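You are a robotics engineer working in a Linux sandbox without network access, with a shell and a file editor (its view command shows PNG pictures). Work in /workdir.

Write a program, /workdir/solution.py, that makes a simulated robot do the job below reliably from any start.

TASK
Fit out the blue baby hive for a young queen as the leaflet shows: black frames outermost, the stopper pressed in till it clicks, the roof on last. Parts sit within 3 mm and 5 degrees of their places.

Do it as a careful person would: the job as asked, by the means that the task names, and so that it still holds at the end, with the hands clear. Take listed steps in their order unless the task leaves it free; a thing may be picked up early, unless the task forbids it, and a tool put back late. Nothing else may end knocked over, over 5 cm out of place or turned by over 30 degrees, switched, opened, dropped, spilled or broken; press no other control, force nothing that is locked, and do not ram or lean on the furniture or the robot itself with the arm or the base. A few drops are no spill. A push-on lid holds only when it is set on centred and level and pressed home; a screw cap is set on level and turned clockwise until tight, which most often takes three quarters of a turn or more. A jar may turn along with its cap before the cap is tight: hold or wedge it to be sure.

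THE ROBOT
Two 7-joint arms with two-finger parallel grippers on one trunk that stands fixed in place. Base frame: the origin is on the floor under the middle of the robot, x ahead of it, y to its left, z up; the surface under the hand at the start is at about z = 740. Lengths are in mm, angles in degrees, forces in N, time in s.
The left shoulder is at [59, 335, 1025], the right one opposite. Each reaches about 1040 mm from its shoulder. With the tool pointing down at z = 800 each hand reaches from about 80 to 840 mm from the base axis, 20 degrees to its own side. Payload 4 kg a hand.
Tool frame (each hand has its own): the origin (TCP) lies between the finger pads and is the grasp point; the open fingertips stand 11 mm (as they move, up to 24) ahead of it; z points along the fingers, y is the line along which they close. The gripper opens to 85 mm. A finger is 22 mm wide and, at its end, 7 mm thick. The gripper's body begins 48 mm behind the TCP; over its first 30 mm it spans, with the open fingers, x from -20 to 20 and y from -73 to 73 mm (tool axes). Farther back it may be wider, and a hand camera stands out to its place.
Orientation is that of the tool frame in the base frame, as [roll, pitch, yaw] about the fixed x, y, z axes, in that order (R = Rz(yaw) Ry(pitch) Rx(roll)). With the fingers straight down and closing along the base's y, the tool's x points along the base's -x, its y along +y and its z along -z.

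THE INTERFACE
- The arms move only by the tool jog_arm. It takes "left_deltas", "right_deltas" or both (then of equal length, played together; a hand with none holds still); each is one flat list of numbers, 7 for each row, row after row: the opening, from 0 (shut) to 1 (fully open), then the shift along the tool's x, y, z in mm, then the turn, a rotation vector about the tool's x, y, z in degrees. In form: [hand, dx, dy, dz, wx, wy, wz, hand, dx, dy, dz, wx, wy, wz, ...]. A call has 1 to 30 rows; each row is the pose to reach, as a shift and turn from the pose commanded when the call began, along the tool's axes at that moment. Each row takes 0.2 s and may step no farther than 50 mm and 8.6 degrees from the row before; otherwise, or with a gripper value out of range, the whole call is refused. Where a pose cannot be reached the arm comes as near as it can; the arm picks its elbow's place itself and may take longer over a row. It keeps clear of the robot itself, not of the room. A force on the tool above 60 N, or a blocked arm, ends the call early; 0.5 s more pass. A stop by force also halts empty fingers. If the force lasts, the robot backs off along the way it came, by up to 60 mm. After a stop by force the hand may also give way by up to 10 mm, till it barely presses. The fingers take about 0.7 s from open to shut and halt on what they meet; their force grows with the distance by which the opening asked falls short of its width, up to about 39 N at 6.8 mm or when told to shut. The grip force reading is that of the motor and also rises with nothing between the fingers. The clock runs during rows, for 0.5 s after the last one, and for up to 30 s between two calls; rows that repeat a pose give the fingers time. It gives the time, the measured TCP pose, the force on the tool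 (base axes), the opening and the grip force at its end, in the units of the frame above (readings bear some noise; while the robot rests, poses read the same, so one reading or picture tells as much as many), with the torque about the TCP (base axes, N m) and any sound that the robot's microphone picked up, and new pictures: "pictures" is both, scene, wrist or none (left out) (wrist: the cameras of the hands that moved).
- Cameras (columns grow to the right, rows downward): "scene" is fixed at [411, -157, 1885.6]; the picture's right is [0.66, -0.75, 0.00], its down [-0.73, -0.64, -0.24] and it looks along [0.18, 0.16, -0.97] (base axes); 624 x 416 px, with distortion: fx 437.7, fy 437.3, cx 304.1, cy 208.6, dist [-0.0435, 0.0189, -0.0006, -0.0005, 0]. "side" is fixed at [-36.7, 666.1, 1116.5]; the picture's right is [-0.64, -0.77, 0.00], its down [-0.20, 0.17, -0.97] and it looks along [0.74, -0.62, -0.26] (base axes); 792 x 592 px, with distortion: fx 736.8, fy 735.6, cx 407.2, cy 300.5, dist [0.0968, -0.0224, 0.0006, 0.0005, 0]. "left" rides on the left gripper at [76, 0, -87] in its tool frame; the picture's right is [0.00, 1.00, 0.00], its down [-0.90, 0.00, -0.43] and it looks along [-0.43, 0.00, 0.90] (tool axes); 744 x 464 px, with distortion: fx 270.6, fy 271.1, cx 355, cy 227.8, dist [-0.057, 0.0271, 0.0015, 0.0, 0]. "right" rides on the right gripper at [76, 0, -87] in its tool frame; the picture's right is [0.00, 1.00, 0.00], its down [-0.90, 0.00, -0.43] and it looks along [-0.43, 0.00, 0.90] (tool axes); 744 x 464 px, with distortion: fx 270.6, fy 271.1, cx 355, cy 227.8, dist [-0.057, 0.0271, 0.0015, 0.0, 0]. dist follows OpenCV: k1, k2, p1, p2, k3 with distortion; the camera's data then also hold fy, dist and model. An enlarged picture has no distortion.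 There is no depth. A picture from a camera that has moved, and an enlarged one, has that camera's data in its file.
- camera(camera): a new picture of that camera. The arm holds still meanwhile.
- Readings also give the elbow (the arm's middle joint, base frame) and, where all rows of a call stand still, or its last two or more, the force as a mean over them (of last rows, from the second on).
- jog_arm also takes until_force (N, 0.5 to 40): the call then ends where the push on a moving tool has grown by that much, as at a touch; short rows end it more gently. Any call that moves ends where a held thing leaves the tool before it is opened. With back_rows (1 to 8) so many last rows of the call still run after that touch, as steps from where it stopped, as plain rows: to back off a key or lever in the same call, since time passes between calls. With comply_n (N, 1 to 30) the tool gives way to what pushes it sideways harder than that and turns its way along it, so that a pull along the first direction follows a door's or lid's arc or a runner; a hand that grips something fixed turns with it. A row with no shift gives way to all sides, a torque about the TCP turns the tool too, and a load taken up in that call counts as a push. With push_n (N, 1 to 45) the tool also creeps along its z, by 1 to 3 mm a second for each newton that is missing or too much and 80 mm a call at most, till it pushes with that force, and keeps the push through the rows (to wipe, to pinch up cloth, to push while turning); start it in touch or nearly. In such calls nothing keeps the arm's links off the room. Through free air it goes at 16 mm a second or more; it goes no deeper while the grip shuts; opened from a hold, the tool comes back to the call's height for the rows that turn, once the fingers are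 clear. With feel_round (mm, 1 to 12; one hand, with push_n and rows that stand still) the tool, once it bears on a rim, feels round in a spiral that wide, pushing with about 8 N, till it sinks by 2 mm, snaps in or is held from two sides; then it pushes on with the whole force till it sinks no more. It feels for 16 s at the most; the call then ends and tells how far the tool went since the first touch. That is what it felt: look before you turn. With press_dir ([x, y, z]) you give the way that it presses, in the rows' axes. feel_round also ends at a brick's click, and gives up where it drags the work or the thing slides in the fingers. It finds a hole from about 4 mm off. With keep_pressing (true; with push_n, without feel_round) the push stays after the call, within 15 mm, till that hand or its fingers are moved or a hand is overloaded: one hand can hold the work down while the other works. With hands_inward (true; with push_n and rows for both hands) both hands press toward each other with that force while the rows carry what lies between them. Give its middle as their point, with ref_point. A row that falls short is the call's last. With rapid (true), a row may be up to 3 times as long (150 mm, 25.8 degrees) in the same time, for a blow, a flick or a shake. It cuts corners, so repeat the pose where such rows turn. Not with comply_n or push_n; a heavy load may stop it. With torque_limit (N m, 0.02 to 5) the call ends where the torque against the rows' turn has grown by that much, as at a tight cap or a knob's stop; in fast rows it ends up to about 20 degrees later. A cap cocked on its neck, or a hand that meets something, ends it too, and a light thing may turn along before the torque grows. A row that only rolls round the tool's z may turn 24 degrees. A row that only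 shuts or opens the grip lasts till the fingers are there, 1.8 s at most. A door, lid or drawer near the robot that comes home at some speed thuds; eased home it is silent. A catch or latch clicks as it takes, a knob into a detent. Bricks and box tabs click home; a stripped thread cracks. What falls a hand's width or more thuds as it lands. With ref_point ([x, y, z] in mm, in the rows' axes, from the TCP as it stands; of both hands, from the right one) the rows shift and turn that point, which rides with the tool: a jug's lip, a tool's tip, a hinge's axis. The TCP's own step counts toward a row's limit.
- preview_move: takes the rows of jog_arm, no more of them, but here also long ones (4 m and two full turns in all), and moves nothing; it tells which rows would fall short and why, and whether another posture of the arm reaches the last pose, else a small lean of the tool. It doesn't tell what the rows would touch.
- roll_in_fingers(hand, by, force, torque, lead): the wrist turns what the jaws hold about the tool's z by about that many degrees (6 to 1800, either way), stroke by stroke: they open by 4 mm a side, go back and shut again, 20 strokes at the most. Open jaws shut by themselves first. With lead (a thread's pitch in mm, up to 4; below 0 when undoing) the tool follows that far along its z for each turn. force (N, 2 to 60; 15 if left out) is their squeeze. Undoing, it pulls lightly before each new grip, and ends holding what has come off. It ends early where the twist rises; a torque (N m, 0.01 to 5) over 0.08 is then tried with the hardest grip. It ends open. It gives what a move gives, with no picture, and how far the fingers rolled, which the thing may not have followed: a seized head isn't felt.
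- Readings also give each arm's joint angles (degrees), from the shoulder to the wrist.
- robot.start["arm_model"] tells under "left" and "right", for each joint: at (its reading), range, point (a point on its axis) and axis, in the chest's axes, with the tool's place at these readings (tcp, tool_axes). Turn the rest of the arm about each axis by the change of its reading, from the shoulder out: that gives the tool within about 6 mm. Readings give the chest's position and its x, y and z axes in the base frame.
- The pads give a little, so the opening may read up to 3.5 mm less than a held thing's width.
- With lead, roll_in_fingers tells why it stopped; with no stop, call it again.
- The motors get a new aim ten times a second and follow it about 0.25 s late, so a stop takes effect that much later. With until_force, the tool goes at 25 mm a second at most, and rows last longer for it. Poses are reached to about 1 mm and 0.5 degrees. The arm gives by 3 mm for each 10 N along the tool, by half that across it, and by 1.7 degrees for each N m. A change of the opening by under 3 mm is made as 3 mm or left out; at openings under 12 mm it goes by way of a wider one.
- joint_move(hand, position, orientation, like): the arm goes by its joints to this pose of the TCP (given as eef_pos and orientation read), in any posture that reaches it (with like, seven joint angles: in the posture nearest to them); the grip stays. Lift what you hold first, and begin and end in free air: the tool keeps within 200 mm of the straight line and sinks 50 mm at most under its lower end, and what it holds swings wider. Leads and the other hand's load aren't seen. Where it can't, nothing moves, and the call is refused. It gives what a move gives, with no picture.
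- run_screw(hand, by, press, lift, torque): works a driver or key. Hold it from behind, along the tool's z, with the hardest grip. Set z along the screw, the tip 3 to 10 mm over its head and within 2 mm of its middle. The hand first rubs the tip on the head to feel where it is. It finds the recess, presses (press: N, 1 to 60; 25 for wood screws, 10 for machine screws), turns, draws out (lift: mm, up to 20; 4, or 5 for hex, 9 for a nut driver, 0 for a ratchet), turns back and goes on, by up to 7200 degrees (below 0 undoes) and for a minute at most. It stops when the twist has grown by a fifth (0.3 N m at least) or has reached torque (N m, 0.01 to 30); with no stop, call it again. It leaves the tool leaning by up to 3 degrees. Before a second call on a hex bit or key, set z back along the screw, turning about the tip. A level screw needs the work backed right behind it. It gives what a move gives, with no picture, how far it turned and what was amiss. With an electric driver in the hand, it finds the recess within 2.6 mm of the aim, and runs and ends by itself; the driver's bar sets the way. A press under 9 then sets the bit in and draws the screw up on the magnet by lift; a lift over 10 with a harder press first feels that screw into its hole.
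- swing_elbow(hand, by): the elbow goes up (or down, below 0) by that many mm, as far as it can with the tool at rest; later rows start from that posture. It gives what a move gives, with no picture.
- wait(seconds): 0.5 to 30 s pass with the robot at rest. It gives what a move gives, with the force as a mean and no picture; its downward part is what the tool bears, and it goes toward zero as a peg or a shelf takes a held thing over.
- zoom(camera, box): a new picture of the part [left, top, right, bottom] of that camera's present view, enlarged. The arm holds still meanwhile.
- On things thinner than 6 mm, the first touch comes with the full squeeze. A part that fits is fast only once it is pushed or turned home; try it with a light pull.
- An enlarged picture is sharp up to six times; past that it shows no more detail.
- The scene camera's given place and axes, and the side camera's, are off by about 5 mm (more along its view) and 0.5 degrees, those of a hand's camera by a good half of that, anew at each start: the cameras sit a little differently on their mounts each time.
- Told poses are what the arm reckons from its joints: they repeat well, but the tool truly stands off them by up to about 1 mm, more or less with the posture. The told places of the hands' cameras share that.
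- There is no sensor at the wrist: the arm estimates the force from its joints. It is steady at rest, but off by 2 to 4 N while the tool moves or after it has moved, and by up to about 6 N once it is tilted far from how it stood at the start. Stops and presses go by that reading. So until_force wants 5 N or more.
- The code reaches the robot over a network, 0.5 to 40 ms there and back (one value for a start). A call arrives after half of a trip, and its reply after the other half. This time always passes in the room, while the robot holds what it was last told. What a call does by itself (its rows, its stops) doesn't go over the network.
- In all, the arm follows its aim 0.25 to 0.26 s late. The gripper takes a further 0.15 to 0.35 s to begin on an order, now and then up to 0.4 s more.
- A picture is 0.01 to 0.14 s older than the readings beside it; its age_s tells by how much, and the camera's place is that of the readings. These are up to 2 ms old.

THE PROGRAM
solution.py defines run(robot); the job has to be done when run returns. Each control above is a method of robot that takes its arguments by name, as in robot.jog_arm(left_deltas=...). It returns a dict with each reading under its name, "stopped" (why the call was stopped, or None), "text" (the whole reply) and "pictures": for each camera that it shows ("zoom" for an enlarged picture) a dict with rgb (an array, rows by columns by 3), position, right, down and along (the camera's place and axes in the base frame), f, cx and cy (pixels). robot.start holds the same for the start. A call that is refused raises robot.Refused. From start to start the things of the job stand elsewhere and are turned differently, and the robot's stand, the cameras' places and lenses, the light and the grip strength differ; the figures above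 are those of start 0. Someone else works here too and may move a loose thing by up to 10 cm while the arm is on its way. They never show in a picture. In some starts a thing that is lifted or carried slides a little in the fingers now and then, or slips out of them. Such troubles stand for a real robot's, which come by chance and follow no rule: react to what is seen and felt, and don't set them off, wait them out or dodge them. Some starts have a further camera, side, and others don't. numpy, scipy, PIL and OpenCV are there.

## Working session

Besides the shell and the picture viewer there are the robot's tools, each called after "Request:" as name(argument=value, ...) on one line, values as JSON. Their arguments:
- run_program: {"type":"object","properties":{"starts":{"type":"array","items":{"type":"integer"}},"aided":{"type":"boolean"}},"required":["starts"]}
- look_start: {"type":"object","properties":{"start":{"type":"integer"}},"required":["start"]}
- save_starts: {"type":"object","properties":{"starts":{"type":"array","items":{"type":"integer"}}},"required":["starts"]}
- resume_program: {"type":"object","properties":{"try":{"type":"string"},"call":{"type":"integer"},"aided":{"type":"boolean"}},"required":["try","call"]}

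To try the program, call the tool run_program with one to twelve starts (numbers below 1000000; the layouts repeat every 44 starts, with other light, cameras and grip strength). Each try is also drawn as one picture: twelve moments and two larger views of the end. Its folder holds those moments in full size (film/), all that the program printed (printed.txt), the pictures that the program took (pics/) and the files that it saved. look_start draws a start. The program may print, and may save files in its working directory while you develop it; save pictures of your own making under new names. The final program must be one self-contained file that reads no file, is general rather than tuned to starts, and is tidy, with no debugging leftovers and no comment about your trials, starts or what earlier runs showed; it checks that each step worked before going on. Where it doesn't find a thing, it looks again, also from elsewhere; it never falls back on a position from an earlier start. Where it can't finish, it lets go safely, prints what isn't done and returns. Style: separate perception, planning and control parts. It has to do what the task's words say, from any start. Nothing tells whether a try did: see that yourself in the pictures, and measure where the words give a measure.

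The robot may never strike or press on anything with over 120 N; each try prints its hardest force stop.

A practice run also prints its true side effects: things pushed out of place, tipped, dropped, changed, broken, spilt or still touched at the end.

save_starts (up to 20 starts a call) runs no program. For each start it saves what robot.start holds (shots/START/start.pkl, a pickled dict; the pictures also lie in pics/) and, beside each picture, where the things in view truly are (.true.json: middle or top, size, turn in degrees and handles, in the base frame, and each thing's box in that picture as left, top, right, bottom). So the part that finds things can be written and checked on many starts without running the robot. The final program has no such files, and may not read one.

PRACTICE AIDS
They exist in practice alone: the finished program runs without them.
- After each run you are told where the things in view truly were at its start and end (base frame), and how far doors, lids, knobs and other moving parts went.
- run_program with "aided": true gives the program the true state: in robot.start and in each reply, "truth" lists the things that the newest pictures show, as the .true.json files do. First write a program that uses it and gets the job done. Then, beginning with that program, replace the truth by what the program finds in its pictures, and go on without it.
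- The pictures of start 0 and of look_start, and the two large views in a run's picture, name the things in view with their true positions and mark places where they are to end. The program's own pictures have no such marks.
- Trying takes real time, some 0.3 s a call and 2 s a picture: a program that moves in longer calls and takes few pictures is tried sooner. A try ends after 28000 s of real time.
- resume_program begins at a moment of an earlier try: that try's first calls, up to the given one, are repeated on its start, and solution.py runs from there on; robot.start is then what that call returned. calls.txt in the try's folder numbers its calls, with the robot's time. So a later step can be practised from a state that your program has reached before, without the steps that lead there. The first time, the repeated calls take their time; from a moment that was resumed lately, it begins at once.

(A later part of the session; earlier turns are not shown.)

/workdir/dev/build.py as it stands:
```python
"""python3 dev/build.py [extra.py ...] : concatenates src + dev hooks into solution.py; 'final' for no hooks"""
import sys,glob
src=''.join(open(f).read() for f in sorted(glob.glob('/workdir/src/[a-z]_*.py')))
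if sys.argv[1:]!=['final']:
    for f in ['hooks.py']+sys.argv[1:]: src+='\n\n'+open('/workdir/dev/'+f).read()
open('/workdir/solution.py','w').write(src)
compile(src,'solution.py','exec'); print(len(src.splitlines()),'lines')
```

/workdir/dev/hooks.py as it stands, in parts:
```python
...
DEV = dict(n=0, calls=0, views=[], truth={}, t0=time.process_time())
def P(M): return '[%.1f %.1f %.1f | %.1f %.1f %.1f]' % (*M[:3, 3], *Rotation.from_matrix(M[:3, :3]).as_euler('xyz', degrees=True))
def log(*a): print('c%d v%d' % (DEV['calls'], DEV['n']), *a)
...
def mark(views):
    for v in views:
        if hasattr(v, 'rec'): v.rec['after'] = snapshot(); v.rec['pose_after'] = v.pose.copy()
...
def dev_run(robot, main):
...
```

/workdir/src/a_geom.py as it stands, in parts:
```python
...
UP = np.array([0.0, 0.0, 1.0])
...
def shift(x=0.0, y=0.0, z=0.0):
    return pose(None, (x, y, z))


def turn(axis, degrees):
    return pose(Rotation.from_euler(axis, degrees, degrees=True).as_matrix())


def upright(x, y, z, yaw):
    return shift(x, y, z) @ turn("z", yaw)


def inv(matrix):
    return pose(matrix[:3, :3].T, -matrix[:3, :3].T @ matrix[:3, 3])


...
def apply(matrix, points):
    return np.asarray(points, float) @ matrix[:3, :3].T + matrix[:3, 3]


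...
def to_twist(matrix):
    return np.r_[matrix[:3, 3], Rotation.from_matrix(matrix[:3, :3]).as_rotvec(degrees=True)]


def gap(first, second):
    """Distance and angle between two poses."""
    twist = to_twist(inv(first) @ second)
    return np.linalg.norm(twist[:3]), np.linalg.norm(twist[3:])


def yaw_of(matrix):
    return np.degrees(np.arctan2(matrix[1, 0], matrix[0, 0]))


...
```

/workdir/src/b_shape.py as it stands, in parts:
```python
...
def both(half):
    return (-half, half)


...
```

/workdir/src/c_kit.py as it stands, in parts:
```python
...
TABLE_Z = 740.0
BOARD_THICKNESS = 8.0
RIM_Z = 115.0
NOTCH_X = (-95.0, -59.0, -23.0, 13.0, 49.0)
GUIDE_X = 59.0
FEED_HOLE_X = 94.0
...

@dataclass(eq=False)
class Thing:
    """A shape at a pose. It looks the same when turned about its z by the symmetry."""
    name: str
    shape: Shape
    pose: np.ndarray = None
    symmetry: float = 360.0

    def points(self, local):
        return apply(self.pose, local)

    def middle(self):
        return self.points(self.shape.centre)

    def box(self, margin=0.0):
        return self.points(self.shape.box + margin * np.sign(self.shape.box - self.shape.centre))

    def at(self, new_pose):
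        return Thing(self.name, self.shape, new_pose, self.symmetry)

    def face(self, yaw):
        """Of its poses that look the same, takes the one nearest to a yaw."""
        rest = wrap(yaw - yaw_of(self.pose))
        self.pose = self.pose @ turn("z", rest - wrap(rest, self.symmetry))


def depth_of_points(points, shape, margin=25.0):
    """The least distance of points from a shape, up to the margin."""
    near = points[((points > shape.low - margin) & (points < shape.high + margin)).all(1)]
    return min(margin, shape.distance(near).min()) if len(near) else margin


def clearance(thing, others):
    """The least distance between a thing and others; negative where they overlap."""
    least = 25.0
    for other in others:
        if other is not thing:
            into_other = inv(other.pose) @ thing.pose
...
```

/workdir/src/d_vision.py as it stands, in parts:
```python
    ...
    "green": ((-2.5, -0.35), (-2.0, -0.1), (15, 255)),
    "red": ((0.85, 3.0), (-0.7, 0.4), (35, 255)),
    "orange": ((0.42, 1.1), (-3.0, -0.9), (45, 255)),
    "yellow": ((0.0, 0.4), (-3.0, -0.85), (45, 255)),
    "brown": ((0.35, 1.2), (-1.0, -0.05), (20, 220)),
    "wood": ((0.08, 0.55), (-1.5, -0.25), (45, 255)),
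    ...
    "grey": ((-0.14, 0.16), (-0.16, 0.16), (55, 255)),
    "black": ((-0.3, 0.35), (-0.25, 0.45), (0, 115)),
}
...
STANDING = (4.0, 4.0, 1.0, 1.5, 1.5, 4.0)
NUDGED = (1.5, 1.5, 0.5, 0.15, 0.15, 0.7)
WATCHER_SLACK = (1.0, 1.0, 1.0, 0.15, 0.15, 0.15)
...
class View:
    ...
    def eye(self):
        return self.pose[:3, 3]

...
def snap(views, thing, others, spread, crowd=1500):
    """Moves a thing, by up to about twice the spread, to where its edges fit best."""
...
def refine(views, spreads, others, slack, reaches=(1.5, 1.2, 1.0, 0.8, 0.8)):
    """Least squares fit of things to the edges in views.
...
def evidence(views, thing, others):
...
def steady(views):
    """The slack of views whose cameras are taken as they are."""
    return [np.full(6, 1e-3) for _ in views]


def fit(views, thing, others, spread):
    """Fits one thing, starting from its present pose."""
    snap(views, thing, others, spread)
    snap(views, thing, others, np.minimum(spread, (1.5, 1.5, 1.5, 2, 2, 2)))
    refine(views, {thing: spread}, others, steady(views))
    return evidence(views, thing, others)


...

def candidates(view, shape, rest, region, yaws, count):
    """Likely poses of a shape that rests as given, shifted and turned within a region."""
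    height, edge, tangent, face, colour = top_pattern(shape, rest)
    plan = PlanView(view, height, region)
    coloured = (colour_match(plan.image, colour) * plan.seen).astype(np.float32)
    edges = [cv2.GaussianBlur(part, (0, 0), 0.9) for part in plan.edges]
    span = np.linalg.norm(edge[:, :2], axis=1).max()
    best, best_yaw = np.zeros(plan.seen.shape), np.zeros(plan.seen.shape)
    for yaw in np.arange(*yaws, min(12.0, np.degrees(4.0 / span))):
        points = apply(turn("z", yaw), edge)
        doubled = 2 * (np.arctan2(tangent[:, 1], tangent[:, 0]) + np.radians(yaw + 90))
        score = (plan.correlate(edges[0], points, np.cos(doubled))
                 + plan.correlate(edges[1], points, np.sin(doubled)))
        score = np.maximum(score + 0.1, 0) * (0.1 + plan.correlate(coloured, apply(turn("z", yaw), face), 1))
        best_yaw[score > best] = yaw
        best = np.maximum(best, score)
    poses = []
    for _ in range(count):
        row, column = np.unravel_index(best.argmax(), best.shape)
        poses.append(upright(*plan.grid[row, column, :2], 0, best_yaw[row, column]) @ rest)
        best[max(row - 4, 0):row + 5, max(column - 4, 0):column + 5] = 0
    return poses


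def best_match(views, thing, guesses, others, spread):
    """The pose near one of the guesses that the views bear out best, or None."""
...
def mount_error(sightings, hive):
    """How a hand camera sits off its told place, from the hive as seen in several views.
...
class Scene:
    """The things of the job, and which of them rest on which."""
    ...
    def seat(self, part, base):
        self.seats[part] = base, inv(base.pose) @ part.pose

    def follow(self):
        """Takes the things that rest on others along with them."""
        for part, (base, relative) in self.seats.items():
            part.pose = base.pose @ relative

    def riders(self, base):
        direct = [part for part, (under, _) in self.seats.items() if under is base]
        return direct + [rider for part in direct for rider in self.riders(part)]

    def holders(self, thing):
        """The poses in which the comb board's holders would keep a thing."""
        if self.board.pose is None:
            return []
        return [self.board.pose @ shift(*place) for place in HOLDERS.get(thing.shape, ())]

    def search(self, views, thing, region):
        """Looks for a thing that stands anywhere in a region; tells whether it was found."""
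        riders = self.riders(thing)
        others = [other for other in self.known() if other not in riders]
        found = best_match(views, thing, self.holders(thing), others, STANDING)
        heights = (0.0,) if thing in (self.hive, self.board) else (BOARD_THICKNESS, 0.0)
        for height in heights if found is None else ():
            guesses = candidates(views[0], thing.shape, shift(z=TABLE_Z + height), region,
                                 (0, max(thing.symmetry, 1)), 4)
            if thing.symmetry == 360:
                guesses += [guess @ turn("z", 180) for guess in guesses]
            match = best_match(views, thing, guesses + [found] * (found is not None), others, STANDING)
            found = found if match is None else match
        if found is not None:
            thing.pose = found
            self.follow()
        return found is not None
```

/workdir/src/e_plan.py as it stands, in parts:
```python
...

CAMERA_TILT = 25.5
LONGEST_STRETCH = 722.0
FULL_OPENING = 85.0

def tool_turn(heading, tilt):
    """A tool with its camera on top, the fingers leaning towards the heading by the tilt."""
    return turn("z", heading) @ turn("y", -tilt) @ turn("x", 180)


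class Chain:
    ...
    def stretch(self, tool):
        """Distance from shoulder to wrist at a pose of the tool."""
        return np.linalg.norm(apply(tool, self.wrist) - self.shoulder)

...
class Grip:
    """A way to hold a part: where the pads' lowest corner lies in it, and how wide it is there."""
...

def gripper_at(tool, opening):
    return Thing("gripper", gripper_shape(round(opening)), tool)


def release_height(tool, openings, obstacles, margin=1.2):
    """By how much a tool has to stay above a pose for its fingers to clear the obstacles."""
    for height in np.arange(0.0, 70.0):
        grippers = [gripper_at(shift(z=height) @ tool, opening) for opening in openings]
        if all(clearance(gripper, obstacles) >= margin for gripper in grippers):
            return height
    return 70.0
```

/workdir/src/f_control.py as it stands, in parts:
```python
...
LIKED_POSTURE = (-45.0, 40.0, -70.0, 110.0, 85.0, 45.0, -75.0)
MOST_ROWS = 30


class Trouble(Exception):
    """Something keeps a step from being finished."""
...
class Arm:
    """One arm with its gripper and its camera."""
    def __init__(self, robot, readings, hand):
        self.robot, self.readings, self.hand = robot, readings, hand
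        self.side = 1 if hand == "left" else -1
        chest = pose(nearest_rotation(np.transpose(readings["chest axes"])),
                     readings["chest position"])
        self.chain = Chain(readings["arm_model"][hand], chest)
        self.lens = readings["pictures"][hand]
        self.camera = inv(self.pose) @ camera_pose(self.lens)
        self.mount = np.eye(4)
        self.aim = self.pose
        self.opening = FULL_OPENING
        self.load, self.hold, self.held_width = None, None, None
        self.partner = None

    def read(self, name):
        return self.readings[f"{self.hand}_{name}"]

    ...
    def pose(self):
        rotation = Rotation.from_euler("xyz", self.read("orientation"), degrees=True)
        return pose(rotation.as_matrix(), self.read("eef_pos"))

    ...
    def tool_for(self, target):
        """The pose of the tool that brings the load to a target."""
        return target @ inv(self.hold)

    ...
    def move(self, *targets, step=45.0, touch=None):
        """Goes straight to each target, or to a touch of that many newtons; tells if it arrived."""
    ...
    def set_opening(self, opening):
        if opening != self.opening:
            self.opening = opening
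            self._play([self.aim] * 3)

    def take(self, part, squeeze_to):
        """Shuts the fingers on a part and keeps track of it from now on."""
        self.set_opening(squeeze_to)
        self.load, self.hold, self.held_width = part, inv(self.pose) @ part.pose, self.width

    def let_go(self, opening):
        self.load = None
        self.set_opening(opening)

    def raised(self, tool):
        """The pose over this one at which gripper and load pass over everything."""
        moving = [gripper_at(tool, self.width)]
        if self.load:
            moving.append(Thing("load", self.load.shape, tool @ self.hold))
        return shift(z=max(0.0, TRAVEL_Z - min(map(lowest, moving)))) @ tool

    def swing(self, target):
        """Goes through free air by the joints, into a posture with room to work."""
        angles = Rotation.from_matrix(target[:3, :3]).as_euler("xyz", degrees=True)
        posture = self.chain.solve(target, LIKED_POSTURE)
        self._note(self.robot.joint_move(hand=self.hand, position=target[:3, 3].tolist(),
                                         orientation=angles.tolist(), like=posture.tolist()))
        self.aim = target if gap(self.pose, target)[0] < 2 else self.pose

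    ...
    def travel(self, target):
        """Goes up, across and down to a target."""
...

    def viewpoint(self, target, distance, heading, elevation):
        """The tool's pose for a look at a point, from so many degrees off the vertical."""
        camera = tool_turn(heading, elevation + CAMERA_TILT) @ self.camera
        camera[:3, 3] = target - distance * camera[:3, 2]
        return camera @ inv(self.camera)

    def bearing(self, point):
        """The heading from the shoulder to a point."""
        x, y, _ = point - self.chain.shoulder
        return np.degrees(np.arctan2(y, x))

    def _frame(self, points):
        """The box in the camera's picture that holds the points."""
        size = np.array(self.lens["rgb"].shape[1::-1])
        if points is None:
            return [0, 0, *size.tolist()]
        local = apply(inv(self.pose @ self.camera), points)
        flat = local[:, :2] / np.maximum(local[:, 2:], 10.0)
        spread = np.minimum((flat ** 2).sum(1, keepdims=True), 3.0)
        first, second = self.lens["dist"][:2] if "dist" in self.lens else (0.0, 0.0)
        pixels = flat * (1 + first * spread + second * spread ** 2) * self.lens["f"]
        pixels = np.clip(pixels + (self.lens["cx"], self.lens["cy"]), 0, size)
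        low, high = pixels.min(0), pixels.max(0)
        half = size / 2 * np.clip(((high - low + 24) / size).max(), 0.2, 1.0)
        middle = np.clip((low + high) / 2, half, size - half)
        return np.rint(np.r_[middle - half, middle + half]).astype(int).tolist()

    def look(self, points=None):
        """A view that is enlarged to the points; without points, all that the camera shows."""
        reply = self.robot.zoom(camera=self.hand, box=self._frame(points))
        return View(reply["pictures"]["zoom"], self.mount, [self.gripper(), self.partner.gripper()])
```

```bash
cd /workdir; python3 - <<'E'
s=open('src/d_vision.py').read()
s=s.replace('''"red": ((0.85, 3.0), (-0.7, 0.4), (35, 255))''','''"red": ((0.7, 3.0), (-1.1, 0.4), (35, 255))''')
s=s.replace('''"brown": ((0.35, 1.2), (-1.0, -0.05), (20, 220))''','''"brown": ((0.3, 1.2), (-1.4, -0.05), (20, 220))''')
s=s.replace('''"orange": ((0.42, 1.1), (-3.0, -0.9), (45, 255))''','''"orange": ((0.42, 1.1), (-3.0, -0.6), (45, 255))''')
s=s.replace('''"black": ((-0.3, 0.35), (-0.25, 0.45), (0, 115))''','''"black": ((-0.3, 0.42), (-0.35, 0.45), (0, 100))''')
s=s.replace('''NUDGED = (1.5''','''ROUGHLY = (4.0, 4.0, 4.0, 1.0, 1.0, 4.0)
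SETTLED = (2.0, 2.0, 2.5, 1.5, 1.5, 2.0)
IN_HAND = (2.0, 2.5, 2.5, 3.0, 1.5, 1.5)
NUDGED = (1.5''')
a=s.index('    def search(self, views, thing, region):')
s=s[:a]+'''    def others(self, thing):
        """All known things but this one and those that rest on it."""
        left_out = [thing] + self.riders(thing)
        return [other for other in self.known() if other not in left_out]

    def search(self, views, thing, region, spread=STANDING):
        """Looks for a thing that stands anywhere in a region; tells whether it was found."""
        others = self.others(thing)
        found = best_match(views, thing, self.holders(thing), others, spread)
        if found is None:
            heights = (0.0,) if thing in (self.hive, self.board) else (BOARD_THICKNESS, 0.0)
            spots = [spot for view in views for spot in candidates(
                view, thing.shape, shift(z=TABLE_Z + heights[0]), region, max(thing.symmetry, 1), 4)]
            flips = (0, 180) if thing.symmetry == 360 else (0,)
            guesses = [spot @ upright(0, 0, height - heights[0], flip)
                       for spot in spots for height in heights for flip in flips]
            found = best_match(views, thing, guesses, others, spread)
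        if found is not None:
            thing.pose = found
            self.follow()
        return found is not None

    def confirm(self, views, thing, spread=STANDING):
        """Fits a thing near its known pose; tells whether the last view shows it there."""
        known = thing.pose
        fit(views, thing, self.known(), spread)
        seen = bool(evidence(views[-1:], thing, self.known()))
        if not seen:
            thing.pose = known
        self.follow()
        return seen

    def track(self, views, slack, spreads):
        """Fits several things together. Returns those of them that the views don't bear out."""
        before = {thing: thing.pose for thing in spreads}
        for thing, spread in spreads.items():
            snap(views, thing, self.known(), spread)
            if thing in self.seats:
                self.seat(thing, self.seats[thing][0])
            self.follow()
        refine(views, spreads, self.known(), slack, reaches=(2.0, 1.5, 1.2, 1.0, 0.8, 0.8))
        lost = [thing for thing in spreads if not evidence(views, thing, self.known())]
        for thing in spreads:
            if lost:
                thing.pose = before[thing]
            if thing in self.seats:
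                self.seat(thing, self.seats[thing][0])
        self.follow()
        return lost
'''
s=s.replace("def candidates(view, shape, rest, region, yaws, count):","def candidates(view, shape, rest, region, yaw_range, count):").replace("np.arange(*yaws, min(","np.arange(0, yaw_range, min(")
open('src/d_vision.py','w').write(s)

s=open('src/e_plan.py').read()
s=s.replace("CAMERA_TILT = 25.5\nLONGEST_STRETCH = 722.0\n","SHORTEST_STRETCH, LONGEST_STRETCH = 320.0, 715.0\n")
a=s.index('@dataclass\nclass Step'); b=s.index('def gripper_at')
s=s[:a]+'''@dataclass
class Step:
    """One line of the leaflet. Gates are offsets from the place at which the part is aligned."""
    part: Thing
    grip: Grip
    base: Thing
    place: np.ndarray
    gates: tuple

    def target(self, offset=(0.0, 0.0, 0.0)):
        return self.base.pose @ shift(*offset) @ self.place


def leaflet(scene):
    """The steps of the job, in their order."""
    def over(*heights):
        return tuple((0.0, 0.0, height) for height in heights)

    hive, black = scene.hive, scene.black_frames
    steps = [Step(scene.excluder, Grip((0, 0, 80), 4), hive, shift(74.2, 0, 10), over(130, 111)),
             Step(scene.feeder, Grip((0, 0, 84), 22.4), hive, shift(99.5, 0, 10), over(130, 111, 56))]
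    steps += [Step(fondant, Grip((0, 0, 60), 21), scene.feeder, shift(0, y, 3), over(127, 73))
              for fondant, y in zip(scene.fondants, (22, -22))]
    steps += [Step(frame, Grip((0, 0, 72), 18), hive, shift(x, 0, 20), over(120, 26))
              for frame, x in zip([black[0], *scene.comb_frames, black[1]], NOTCH_X)]
    steps += [Step(slide, Grip((0, -23, 35), 12), hive, shift(x, -65.3, 11),
                   ((0, -12, 129), (0, -4, 42), (0, 0, 36)))
              for slide, x in zip((scene.entrance, scene.vent), both(GUIDE_X))]
    return steps + [
        Step(scene.cover, Grip((0, 0, 7.5), 16, (35, 30, 40, 25, 45)), hive, shift(z=106), over(34, 15)),
        Step(scene.stopper, Grip((0, 0, 8), 32, (30, 25, 35, 40, 45), 125), scene.cover,
             shift(FEED_HOLE_X), over(34, 12)),
        Step(scene.roof, Grip((0, 0, 41.5), 18, (10, 20, 30, 40, 50, 60), 180), hive,
             shift(z=ROOF_Z), over(140 - ROOF_Z, 121 - ROOF_Z))]


'''+s[b:]
s+='''

def strain(chain, tools):
    """By how many mm the worst of some poses lies outside an arm's easy reach."""
    stretches = [chain.stretch(tool) for tool in tools]
    return max(0.0, max(stretches) - LONGEST_STRETCH, SHORTEST_STRETCH - min(stretches))


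def choose_tilt(chain, grip, poses, obstacles):
    """The grip's first tilt that is clear at the first of a part's poses and reaches them all."""
    def cost(tilt):
        tools = [part_pose @ grip.tool(tilt) for part_pose in poses]
        room = clearance(gripper_at(tools[0], grip.approach_opening), obstacles)
        return strain(chain, tools) + 20 * max(0.0, 2.0 - room)

    return min(grip.tilts, key=cost)


def plan_hive_pose(scene, steps, chains, origin):
    """The pose nearest to the hive's present one at which the arms reach all places.

    It stays near the hive's origin, clear of the other things and no farther back than it was.
    """
    hive, demands = scene.hive, []
    places = {step.part: step.place for step in leaflet(scene)}
    for step, chain in zip(steps, chains):
        place = places.get(step.base, np.eye(4)) @ shift(*step.gates[0]) @ step.place
        tools = [step.grip.tool(tilt) for tilt in step.grip.tilts]
        demands.append((chain, np.array([apply(place @ tool, chain.wrist) for tool in tools]),
                        np.array([chain.stretch(step.part.pose @ tool) for tool in tools])))

    def cost(trial):
        needs = [np.maximum(np.linalg.norm(apply(trial, wrists) - chain.shoulder, axis=1), picks).min()
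                 for chain, wrists, picks in demands]
        distance, angle = gap(hive.pose, trial)
        return sum(max(0.0, need - LONGEST_STRETCH) for need in needs) + 0.03 * distance + 0.08 * angle

    fixed = [other for other in scene.others(hive) if clearance(hive, [other]) > -3]
    grasps = [gripper_at(step.part.pose @ step.grip.tool(step.grip.tilts[0]), step.grip.approach_opening)
              for step in steps]
    spaces = [(things, min(room, clearance(hive, things))) for things, room in ((fixed, 15), (grasps, 8))]
    back = max(hive.at(origin).box()[:, 0].max(), hive.box()[:, 0].max()) + 3
    offsets = [(x, y) for x, y in product(range(-40, 41, 8), repeat=2) if np.hypot(x, y) <= 40]
    trials = [shift(x, y) @ origin @ turn("z", yaw) for x, y in offsets for yaw in range(-21, 22, 3)]
    for trial in sorted([hive.pose] + trials, key=cost):
        moved = hive.at(trial)
        if moved.box()[:, 0].max() <= back and all(clearance(moved, things) >= room - 0.5
                                                   for things, room in spaces):
            return trial
    return hive.pose
'''
open('src/e_plan.py','w').write(s)
s=open('src/c_kit.py').read()
s=s.replace("RIM_Z = 115.0\n","RIM_Z = 115.0\nROOF_Z = 100.0\n")
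open('src/c_kit.py','w').write(s)

s=open('src/f_control.py').read()
a=s.index('    def viewpoint('); b=s.index('    def _frame(')
s=s[:a]+'''    def viewpoint(self, target, distance, heading, elevation):
        """The tool's pose for a look at a point, past the fingers and within easy reach.

        The camera looks along the heading, about so many degrees off the vertical.
        """
        def looking(angle):
            tool = tool_turn(heading, angle + SIGHT_TILT)
            ray = apply(tool_turn(heading, angle), UP)
            return shift(*(target - distance * ray - apply(tool, self.camera[:3, 3]))) @ tool

        tools = [looking(elevation + change) for change in sorted(range(-30, 41, 5), key=abs)]
        return min(tools, key=lambda tool: strain(self.chain, [tool], spare=25))

    def bearing(self, point):
        """The heading from the shoulder to a point."""
        x, y, _ = point - self.chain.shoulder
        return np.degrees(np.arctan2(y, x))

'''+s[b:]
s=s.replace("MOST_ROWS = 30\n","MOST_ROWS = 30\nSIGHT_TILT = 15.0\n")
open('src/f_control.py','w').write(s)
s=open('src/e_plan.py').read()
s=s.replace("def strain(chain, tools):","def strain(chain, tools, spare=0.0):").replace("return max(0.0, max(stretches) - LONGEST_STRETCH, SHORTEST_STRETCH - min(stretches))","return max(0.0, spare + max(max(stretches) - LONGEST_STRETCH, SHORTEST_STRETCH - min(stretches)))")
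open('src/e_plan.py','w').write(s)
E
cat > src/g_job.py <<'E'


# ======================================================================
# The job
# ======================================================================

TOUCH = 6.0
PLACE_TOLERANCE = (2.4, 3.5)
DITHER = ((0, 0), (0, 0), (0, 0.7), (0, -0.7), (0.7, 0), (-0.7, 0), (0.8, 0.8), (-0.8, -0.8))


def around(point, reach):
    return (point[0] - reach, point[0] + reach), (point[1] - reach, point[1] + reach)


class Job:
    def __init__(self, robot):
        readings = dict(robot.start)
        self.left, self.right = Arm(robot, readings, "left"), Arm(robot, readings, "right")
        self.left.partner, self.right.partner = self.right, self.left
        self.scene = Scene()
        self.steps = leaflet(self.scene)
        self.done = []
        self.hive_origin = None

    def worker(self, step):
        return self.right if step.part in self.scene.top_parts else self.left

    # ---------------------------------------------------------------- finding things

    def park(self, arm):
        if gap(arm.aim, arm.home)[0] > 5:
            arm.travel(arm.home)

    def overview(self, arm, spot, turned_by=0.0):
        """Two views of the table round a spot, from places side by side."""
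        spot = np.r_[spot[:2], TABLE_Z + 40]
        middle = arm.viewpoint(spot, 350, arm.bearing(spot) / 2 + turned_by, 10)
        corners = spot + np.array(list(product(both(170), both(200), (-40, 60))))
        views = []
        for aside in both(70 * arm.side):
            arm.travel(middle @ shift(y=aside))
            views.append(arm.look(corners))
        return views

    def find(self, arm, things, spot, spread=STANDING):
        """Searches round a spot, then from other sides and farther off, till all things are found."""
        missing = list(things)
        for x, y, turned_by in ((0, 0, 0), (0, 0, 35), (0, 130, 0), (0, -130, 0), (110, 0, 0), (-110, 0, 0)):
            middle = np.add(spot[:2], (x, y))
            views = self.overview(arm, middle, arm.side * turned_by)
            missing = [thing for thing in missing
                       if not self.scene.search(views, thing, around(middle, 220), spread)]
            if not missing:
                return
        raise Trouble(f"the {missing[0].name} was not found")

    def calibrate(self, arm):
        """Finds how the hand's camera sits on its mount, from several views of the hive."""
        hive, sightings = self.scene.hive, []
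        for heading, elevation, distance in ((-55, 40, 300), (-20, 12, 230), (15, 45, 280), (-10, 25, 340)):
            arm.travel(arm.viewpoint(hive.points((0, 0, 90)), distance, arm.side * heading, elevation))
            view = arm.look(hive.box(8))
            if not self.scene.confirm([view], hive, ROUGHLY):
                self.find(arm, [hive], hive.middle(), ROUGHLY)
                return self.calibrate(arm)
            sightings.append((view.told, inv(view.pose) @ hive.pose))
        arm.mount = mount_error(sightings, hive)

    def survey(self):
        scene = self.scene
        for arm in (self.left, self.right):
            arm.set_opening(FULL_OPENING)
            arm.swing(arm.home)
        self.find(self.right, [scene.hive], (700, 0), ROUGHLY)
        self.calibrate(self.right)
        self.find(self.right, scene.top_parts, scene.hive.middle() * (0, 1, 0) + (680, -350, 0))
        self.park(self.right)
        self.calibrate(self.left)
        self.find(self.left, [scene.board, *scene.inner_parts], (670, 300))
        for part in scene.inner_parts + scene.top_parts:
            if part.symmetry < 360:
                part.face(yaw_of(scene.hive.pose))
        poses = sorted((fondant.pose for fondant in scene.fondants), key=lambda found: found[0, 3])
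        for fondant, found in zip(scene.fondants, poses):
            fondant.pose = found
        self.hive_origin = scene.hive.pose

    def sight(self, arm, thing, tool):
        """Measures a thing from aside and from above a grasp; tells whether it is still there."""
        views = []
        for aside in (80.0 * arm.side, 0.0):
            arm.travel(arm.raised(shift(z=40) @ thing.pose @ tool) @ shift(y=aside))
            views.append(arm.look(thing.box(20)))
            if not self.scene.confirm(views, thing):
                return False
        return True

    # ---------------------------------------------------------------- drawing the hive within reach

    def draw_hive_near(self):
        scene, hive = self.scene, self.scene.hive
        steps = [step for step in self.steps if step not in self.done]
        chains = [self.worker(step).chain for step in steps]
        for _ in range(3):
            goal = plan_hive_pose(scene, steps, chains, self.hive_origin)
            ends = {end: np.linalg.norm(apply(goal, (end, 0, 0)) - hive.points((end, 0, 0)))
                    for end in both(121)}
            end = max(ends, key=ends.get)
            if ends[end] < 10:
                return
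            arm, grip = self.left if end < 0 else self.right, Grip((end, 0, 98), 10)
            self.park(arm.partner)
            tool = grip.tool(choose_tilt(arm.chain, grip, [hive.pose, goal], scene.others(hive)))
            if not self.sight(arm, hive, tool):
                self.find(arm, [hive], hive.middle())
                continue
            arm.set_opening(grip.approach_opening)
            if arm.move(hive.pose @ tool, touch=TOUCH):
                arm.set_opening(0)
                arm.move(goal @ tool, step=8)
                hive.pose = goal
                arm.set_opening(grip.approach_opening)
            arm.move(arm.raised(shift(z=40) @ arm.aim), step=15)
            arm.set_opening(FULL_OPENING)
            view = arm.look()
            if not scene.confirm([view], hive, (8, 8, 0.5, 0.2, 0.2, 4)):
                self.find(arm, [hive], hive.middle())

    # ---------------------------------------------------------------- picking up

    def pick(self, step):
        arm, part, grip, scene = self.worker(step), step.part, step.grip, self.scene
        for _ in range(5):
            if part.symmetry < 360:
                part.face(yaw_of(scene.hive.pose))
            poses = [part.pose, step.target(step.gates[0])]
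            tool = grip.tool(choose_tilt(arm.chain, grip, poses, scene.others(part)))
            arm.set_opening(FULL_OPENING)
            if not self.sight(arm, part, tool):
                self.find(arm, [part], part.middle())
                continue
            arm.set_opening(grip.approach_opening)
            if arm.move(part.pose @ tool, touch=TOUCH):
                arm.take(part, 0)
                if -3.8 < arm.width - grip.width < 1.5 and arm.width > 0.3:
                    scene.seats.pop(part, None)
                    arm.move(shift(z=25) @ arm.aim, step=10)
                    return
                arm.let_go(grip.approach_opening)
            arm.move(arm.raised(shift(z=40) @ arm.aim), step=15)
        raise Trouble(f"the {part.name} could not be picked up")

    # ---------------------------------------------------------------- putting in place

    def post(self, watcher):
        """Brings the idle hand to where it sees the hive from the side."""
        hive = self.scene.hive
        heading = yaw_of(hive.pose) + 90 - watcher.side * 63
        target = watcher.viewpoint(hive.points((-20 * watcher.side, 0, 120)), 360, heading, 58)
        distance, angle = gap(watcher.aim, target)
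        if distance > 25 or angle > 8:
            watcher.set_opening(FULL_OPENING)
            watcher.travel(target)

    def sense(self, step):
        """Measures the held part and what takes it, with the cameras of both hands."""
        arm, part, hive = self.worker(step), step.part, self.scene.hive
        frames = [np.r_[part.box(), hive.box()]] + [part.box(25)] * int(part.shape.radius < 45)
        views = [hand.look(points) for hand in (arm, arm.partner) for points in frames]
        slack = steady(frames) + [WATCHER_SLACK] * len(frames)
        spreads = {hive: NUDGED, step.base: NUDGED, part: IN_HAND}
        lost = self.scene.track(views, slack, spreads)
        if lost:
            raise Trouble(f"the {lost[0].name} is not where it should be")
        if part.symmetry < 1:
            part.face(yaw_of(arm.pose @ arm.hold))
        arm.hold = inv(arm.pose) @ part.pose

    def align(self, step, gate):
        arm = self.worker(step)
        for _ in range(4):
            self.sense(step)
            distance, angle = gap(step.part.pose, step.target(gate))
            if distance < 1.2 and angle < 0.8:
                return
            arm.move(arm.tool_for(step.target(gate)), step=10, touch=TOUCH)
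            if gate == step.gates[0] and distance < 5 and angle < 3:
                return

    def lower(self, step, offset, last_gate):
        """Lowers the part to an offset from its place, trying again wherever it catches."""
        arm = self.worker(step)
        for x, y in DITHER:
            overshoot = 0.0 if offset[2] else 1.0
            arm.move(arm.tool_for(step.target(np.add(offset, (x, y, -overshoot)))), step=10, touch=TOUCH)
            self.sense(step)
            height = (inv(step.target(offset)) @ step.part.pose)[2, 3]
            if height < 1.3:
                return
            back = np.r_[last_gate[:2], min(offset[2] + height + 6, last_gate[2])]
            arm.move(shift(z=4) @ arm.aim, step=10)
            arm.move(arm.tool_for(step.target(back)), step=10, touch=TOUCH)
            self.align(step, tuple(back))
        raise Trouble(f"the {step.part.name} does not go into its place")

    def place(self, step):
        arm, part, grip, scene = self.worker(step), step.part, step.grip, self.scene
        arm.travel(arm.tool_for(step.target(step.gates[0])))
        self.align(step, step.gates[0])
        for gate in step.gates[1:]:
            arm.move(arm.tool_for(step.target(gate)), step=10, touch=TOUCH)
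            self.align(step, gate)
        drop = release_height(arm.tool_for(step.target()), (grip.width, grip.release_opening),
                              scene.others(part))
        if part is scene.stopper:
            self.press_stopper(step)
        else:
            self.lower(step, (0, 0, drop), step.gates[-1])
        arm.let_go(grip.release_opening)
        arm.move(arm.raised(shift(z=40) @ arm.aim), step=12)
        arm.set_opening(FULL_OPENING)
        return drop

    def press_stopper(self, step):
        arm = self.worker(step)
        arm.move(arm.tool_for(step.target((0, 0, -1))), step=5, touch=TOUCH)
        self.sense(step)
        start = arm.aim
        for force in (10, 20, 30, 40, 48):
            push = inv(start)[:3, :3] @ (-force * UP)
            arm.move(start @ shift(*(push * (0.15, 0.15, 0.3))), step=2)
            self.sense(step)
        arm.move(start, step=3)

    def inspect(self, step, drop):
        """Looks at a part that was let go; tells whether it sits in its place."""
        arm, part, scene = self.worker(step), step.part, self.scene
        points = np.r_[step.part.at(step.target()).box(30)]
        views = [arm.look(points)]
        arm.move(arm.aim @ shift(y=-80.0 * arm.side))
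        views += [arm.look(np.r_[points, scene.hive.box()]), arm.partner.look(scene.hive.box(25))]
        guesses = [step.target((0, 0, height)) for height in np.arange(0, drop + 6, 6)]
        found = best_match(views[:2], part, guesses, scene.others(part), SETTLED)
        if found is None:
            return False
        part.pose = found
        scene.track(views, steady(views[:2]) + [WATCHER_SLACK],
                    {scene.hive: NUDGED, step.base: NUDGED, part: (1, 1, 1, 1, 1, 1)})
        if part.symmetry < 360:
            part.face(yaw_of(step.target()))
        middle = shift(*part.shape.centre)
        distance, angle = gap(step.target() @ middle, part.pose @ middle)
        scene.seat(part, step.base)
        return distance < PLACE_TOLERANCE[0] and angle < PLACE_TOLERANCE[1]

    def fit_part(self, step):
        self.post(self.worker(step).partner)
        self.pick(step)
        drop = self.place(step)
        self.inspect(step, drop)
        self.done.append(step)

    def run(self):
        self.survey()
        self.draw_hive_near()
        for step in self.steps:
            self.fit_part(step)
        for arm in (self.left, self.right):
            self.park(arm)


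def run(robot):
    Job(robot).run()
E
python3 - <<'E'
s=open('/workdir/src/f_control.py').read()
s=s.replace("        self.aim = self.pose\n        self.opening","        self.home = shift(520, 340 * self.side, 1040) @ tool_turn(0, 40)\n        self.aim = self.pose\n        self.opening")
open('/workdir/src/f_control.py','w').write(s)
s=open('/workdir/src/e_plan.py').read()
s=s.replace("@dataclass\nclass Step","@dataclass(eq=False)\nclass Step")
open('/workdir/src/e_plan.py','w').write(s)
E
cat > dev/trace.py <<'E'
def E_(e): return '%.2f/%.2f/%d' % (e.edges, e.colour, e.length)
def wrapm(cls, name, after=None, before=None):
    f = getattr(cls, name)
    def g(s, *a, **k):
        if before: before(s, *a, **k)
        r = f(s, *a, **k)
        if after: after(r, s, *a, **k)
        return r
    setattr(cls, name, g)
def rel(step): return to_twist(inv(step.target()) @ step.part.pose)
def a_confirm(r, s, views, thing, *a): mark(views); log('confirm', thing.name, r, P(thing.pose), E_(evidence(views[-1:], thing, s.known())))
def a_search(r, s, views, thing, *a): mark(views); log('search', thing.name, r and P(thing.pose), r and E_(evidence(views, thing, s.known())))
def a_track(r, s, views, slack, spreads):
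    mark(views); log('track', [(t.name, [E_(evidence([v], t, s.known())) for v in views]) for t in spreads], 'slack', to_twist(inv(views[-1].rec['pose']) @ views[-1].pose), 'LOST' if r else '')
wrapm(Scene, 'confirm', a_confirm); wrapm(Scene, 'search', a_search); wrapm(Scene, 'track', a_track)
wrapm(Job, 'sense', lambda r, s, step, *a: log('  sense', step.part.name, rel(step), 'hive', P(s.scene.hive.pose), 'hold', P(inv(s.worker(step).hold))))
wrapm(Job, 'inspect', lambda r, s, step, drop: (log('inspect', step.part.name, r, 'drop', drop, rel(step)), r or print('! inspect failed', step.part.name, rel(step))))
wrapm(Job, 'calibrate', lambda r, s, arm: log('mount', arm.hand, to_twist(arm.mount), P(s.scene.hive.pose)))
def save_state(s, step=None):
    sc = s.scene; allt = [sc.hive, sc.board, *sc.inner_parts, *sc.top_parts]
    st = dict(poses=[None if t.pose is None else t.pose.tolist() for t in allt], seats=[(allt.index(p), allt.index(b), r.tolist()) for p, (b, r) in sc.seats.items()], done=[s.steps.index(x) for x in s.done], origin=s.hive_origin.tolist(), arms=[(a.mount.tolist(), a.aim.tolist(), a.opening, a.camera.tolist()) for a in (s.left, s.right)], start={k: v for k, v in DEV['start'].items() if k in ('arm_model',)}, lens={h: {k: (np.asarray(v).tolist()) for k, v in DEV['start']['pictures'][h].items() if k != 'rgb'} for h in ('left', 'right')})
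    open('state_%d.txt' % DEV['calls'], 'w').write(repr(st))
wrapm(Job, 'fit_part', before=lambda s, step: (log('======', step.part.name), save_state(s)))
wrapm(Job, '__init__', lambda r, s, robot: DEV.update(job=s, start=robot.start))
_plan = plan_hive_pose
def plan_hive_pose(scene, *a):
    r = _plan(scene, *a); log('hive plan', P(scene.hive.pose), '->', P(r)); return r
_run = run
def run(robot): dev_run(robot, _run)
E
python3 dev/build.py trace.py
```

```text
1584 lines
```

Request:
run_program(starts=[1], aided=true)

```text
start 1: the program ran to its end; ended at 313 s after 191 calls; force stops 0; side effects: none; picture: runs/009_start1/film.png
truly, at the start (base frame, mm): baby hive middle [679.0, -5.0, 797.0], turned -96.0 degrees; queen excluder middle [584.0, 338.0, 796.0], turned -89.0 degrees; feeder middle [582.0, 407.0, 796.0], turned -89.0 degrees; fondant block middle [627.0, 186.0, 784.0], turned -89.0 degrees; entrance slide middle [619.0, 267.0, 774.0], turned -89.0 degrees; fondant block middle [557.0, 184.0, 784.0], turned -89.0 degrees; vent slide middle [549.0, 266.0, 774.0], turned -89.0 degrees; foundation frame middle [741.0, 348.0, 800.0], turned -89.0 degrees; comb frame middle [740.0, 398.0, 800.0], turned -89.0 degrees; comb frame middle [744.0, 248.0, 800.0], turned -89.0 degrees; comb frame middle [745.0, 198.0, 800.0], turned -89.0 degrees; foundation frame middle [743.0, 298.0, 800.0], turned -89.0 degrees; inner cover middle [608.0, -340.0, 759.0], turned -93.0 degrees; hive roof middle [765.0, -374.0, 777.0], turned -93.0 degrees; feed hole stopper middle [599.0, -490.0, 757.0], turned -93.0 degrees; comb board middle [665.0, 297.0, 787.0], turned -89.0 degrees
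truly, at the end (base frame, mm): baby hive middle [672.0, -15.0, 797.0], turned -96.0 degrees; queen excluder middle [675.0, -91.0, 798.0], turned -96.0 degrees; feeder middle [674.0, -113.0, 798.0], turned -96.0 degrees; fondant block middle [627.0, 186.0, 784.0], turned -89.0 degrees; entrance slide middle [618.0, 267.0, 774.0], turned -89.0 degrees; fondant block middle [557.0, 182.0, 784.0], turned -88.0 degrees; vent slide middle [548.0, 266.0, 774.0], turned -89.0 degrees; foundation frame middle [741.0, 348.0, 800.0], turned -89.0 degrees; comb frame middle [740.0, 398.0, 800.0], turned -89.0 degrees; comb frame middle [744.0, 248.0, 800.0], turned -89.0 degrees; comb frame middle [745.0, 198.0, 800.0], turned -89.0 degrees; foundation frame middle [743.0, 298.0, 800.0], turned -89.0 degrees; inner cover middle [608.0, -340.0, 759.0], turned -93.0 degrees; hive roof middle [765.0, -374.0, 777.0], turned -93.0 degrees; feed hole stopper middle [599.0, -490.0, 757.0], turned -93.0 degrees; comb board middle [665.0, 297.0, 787.0], turned -89.0 degrees
Traceback (most recent call last):
  File "solution.py", line 1561, in g
    r = f(s, *a, **k)
  File "solution.py", line 1490, in fit_part
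    self.pick(step)
    ~~~~~~~~~^^^^^^
  File "solution.py", line 1383, in pick
    raise Trouble(f"the {part.name} could not be picked up")
<run_path>.Trouble: the fondant block could not be picked up
! inspect failed feeder [-2.63  0.49 -0.16 -0.19 -0.16  0.06]
```

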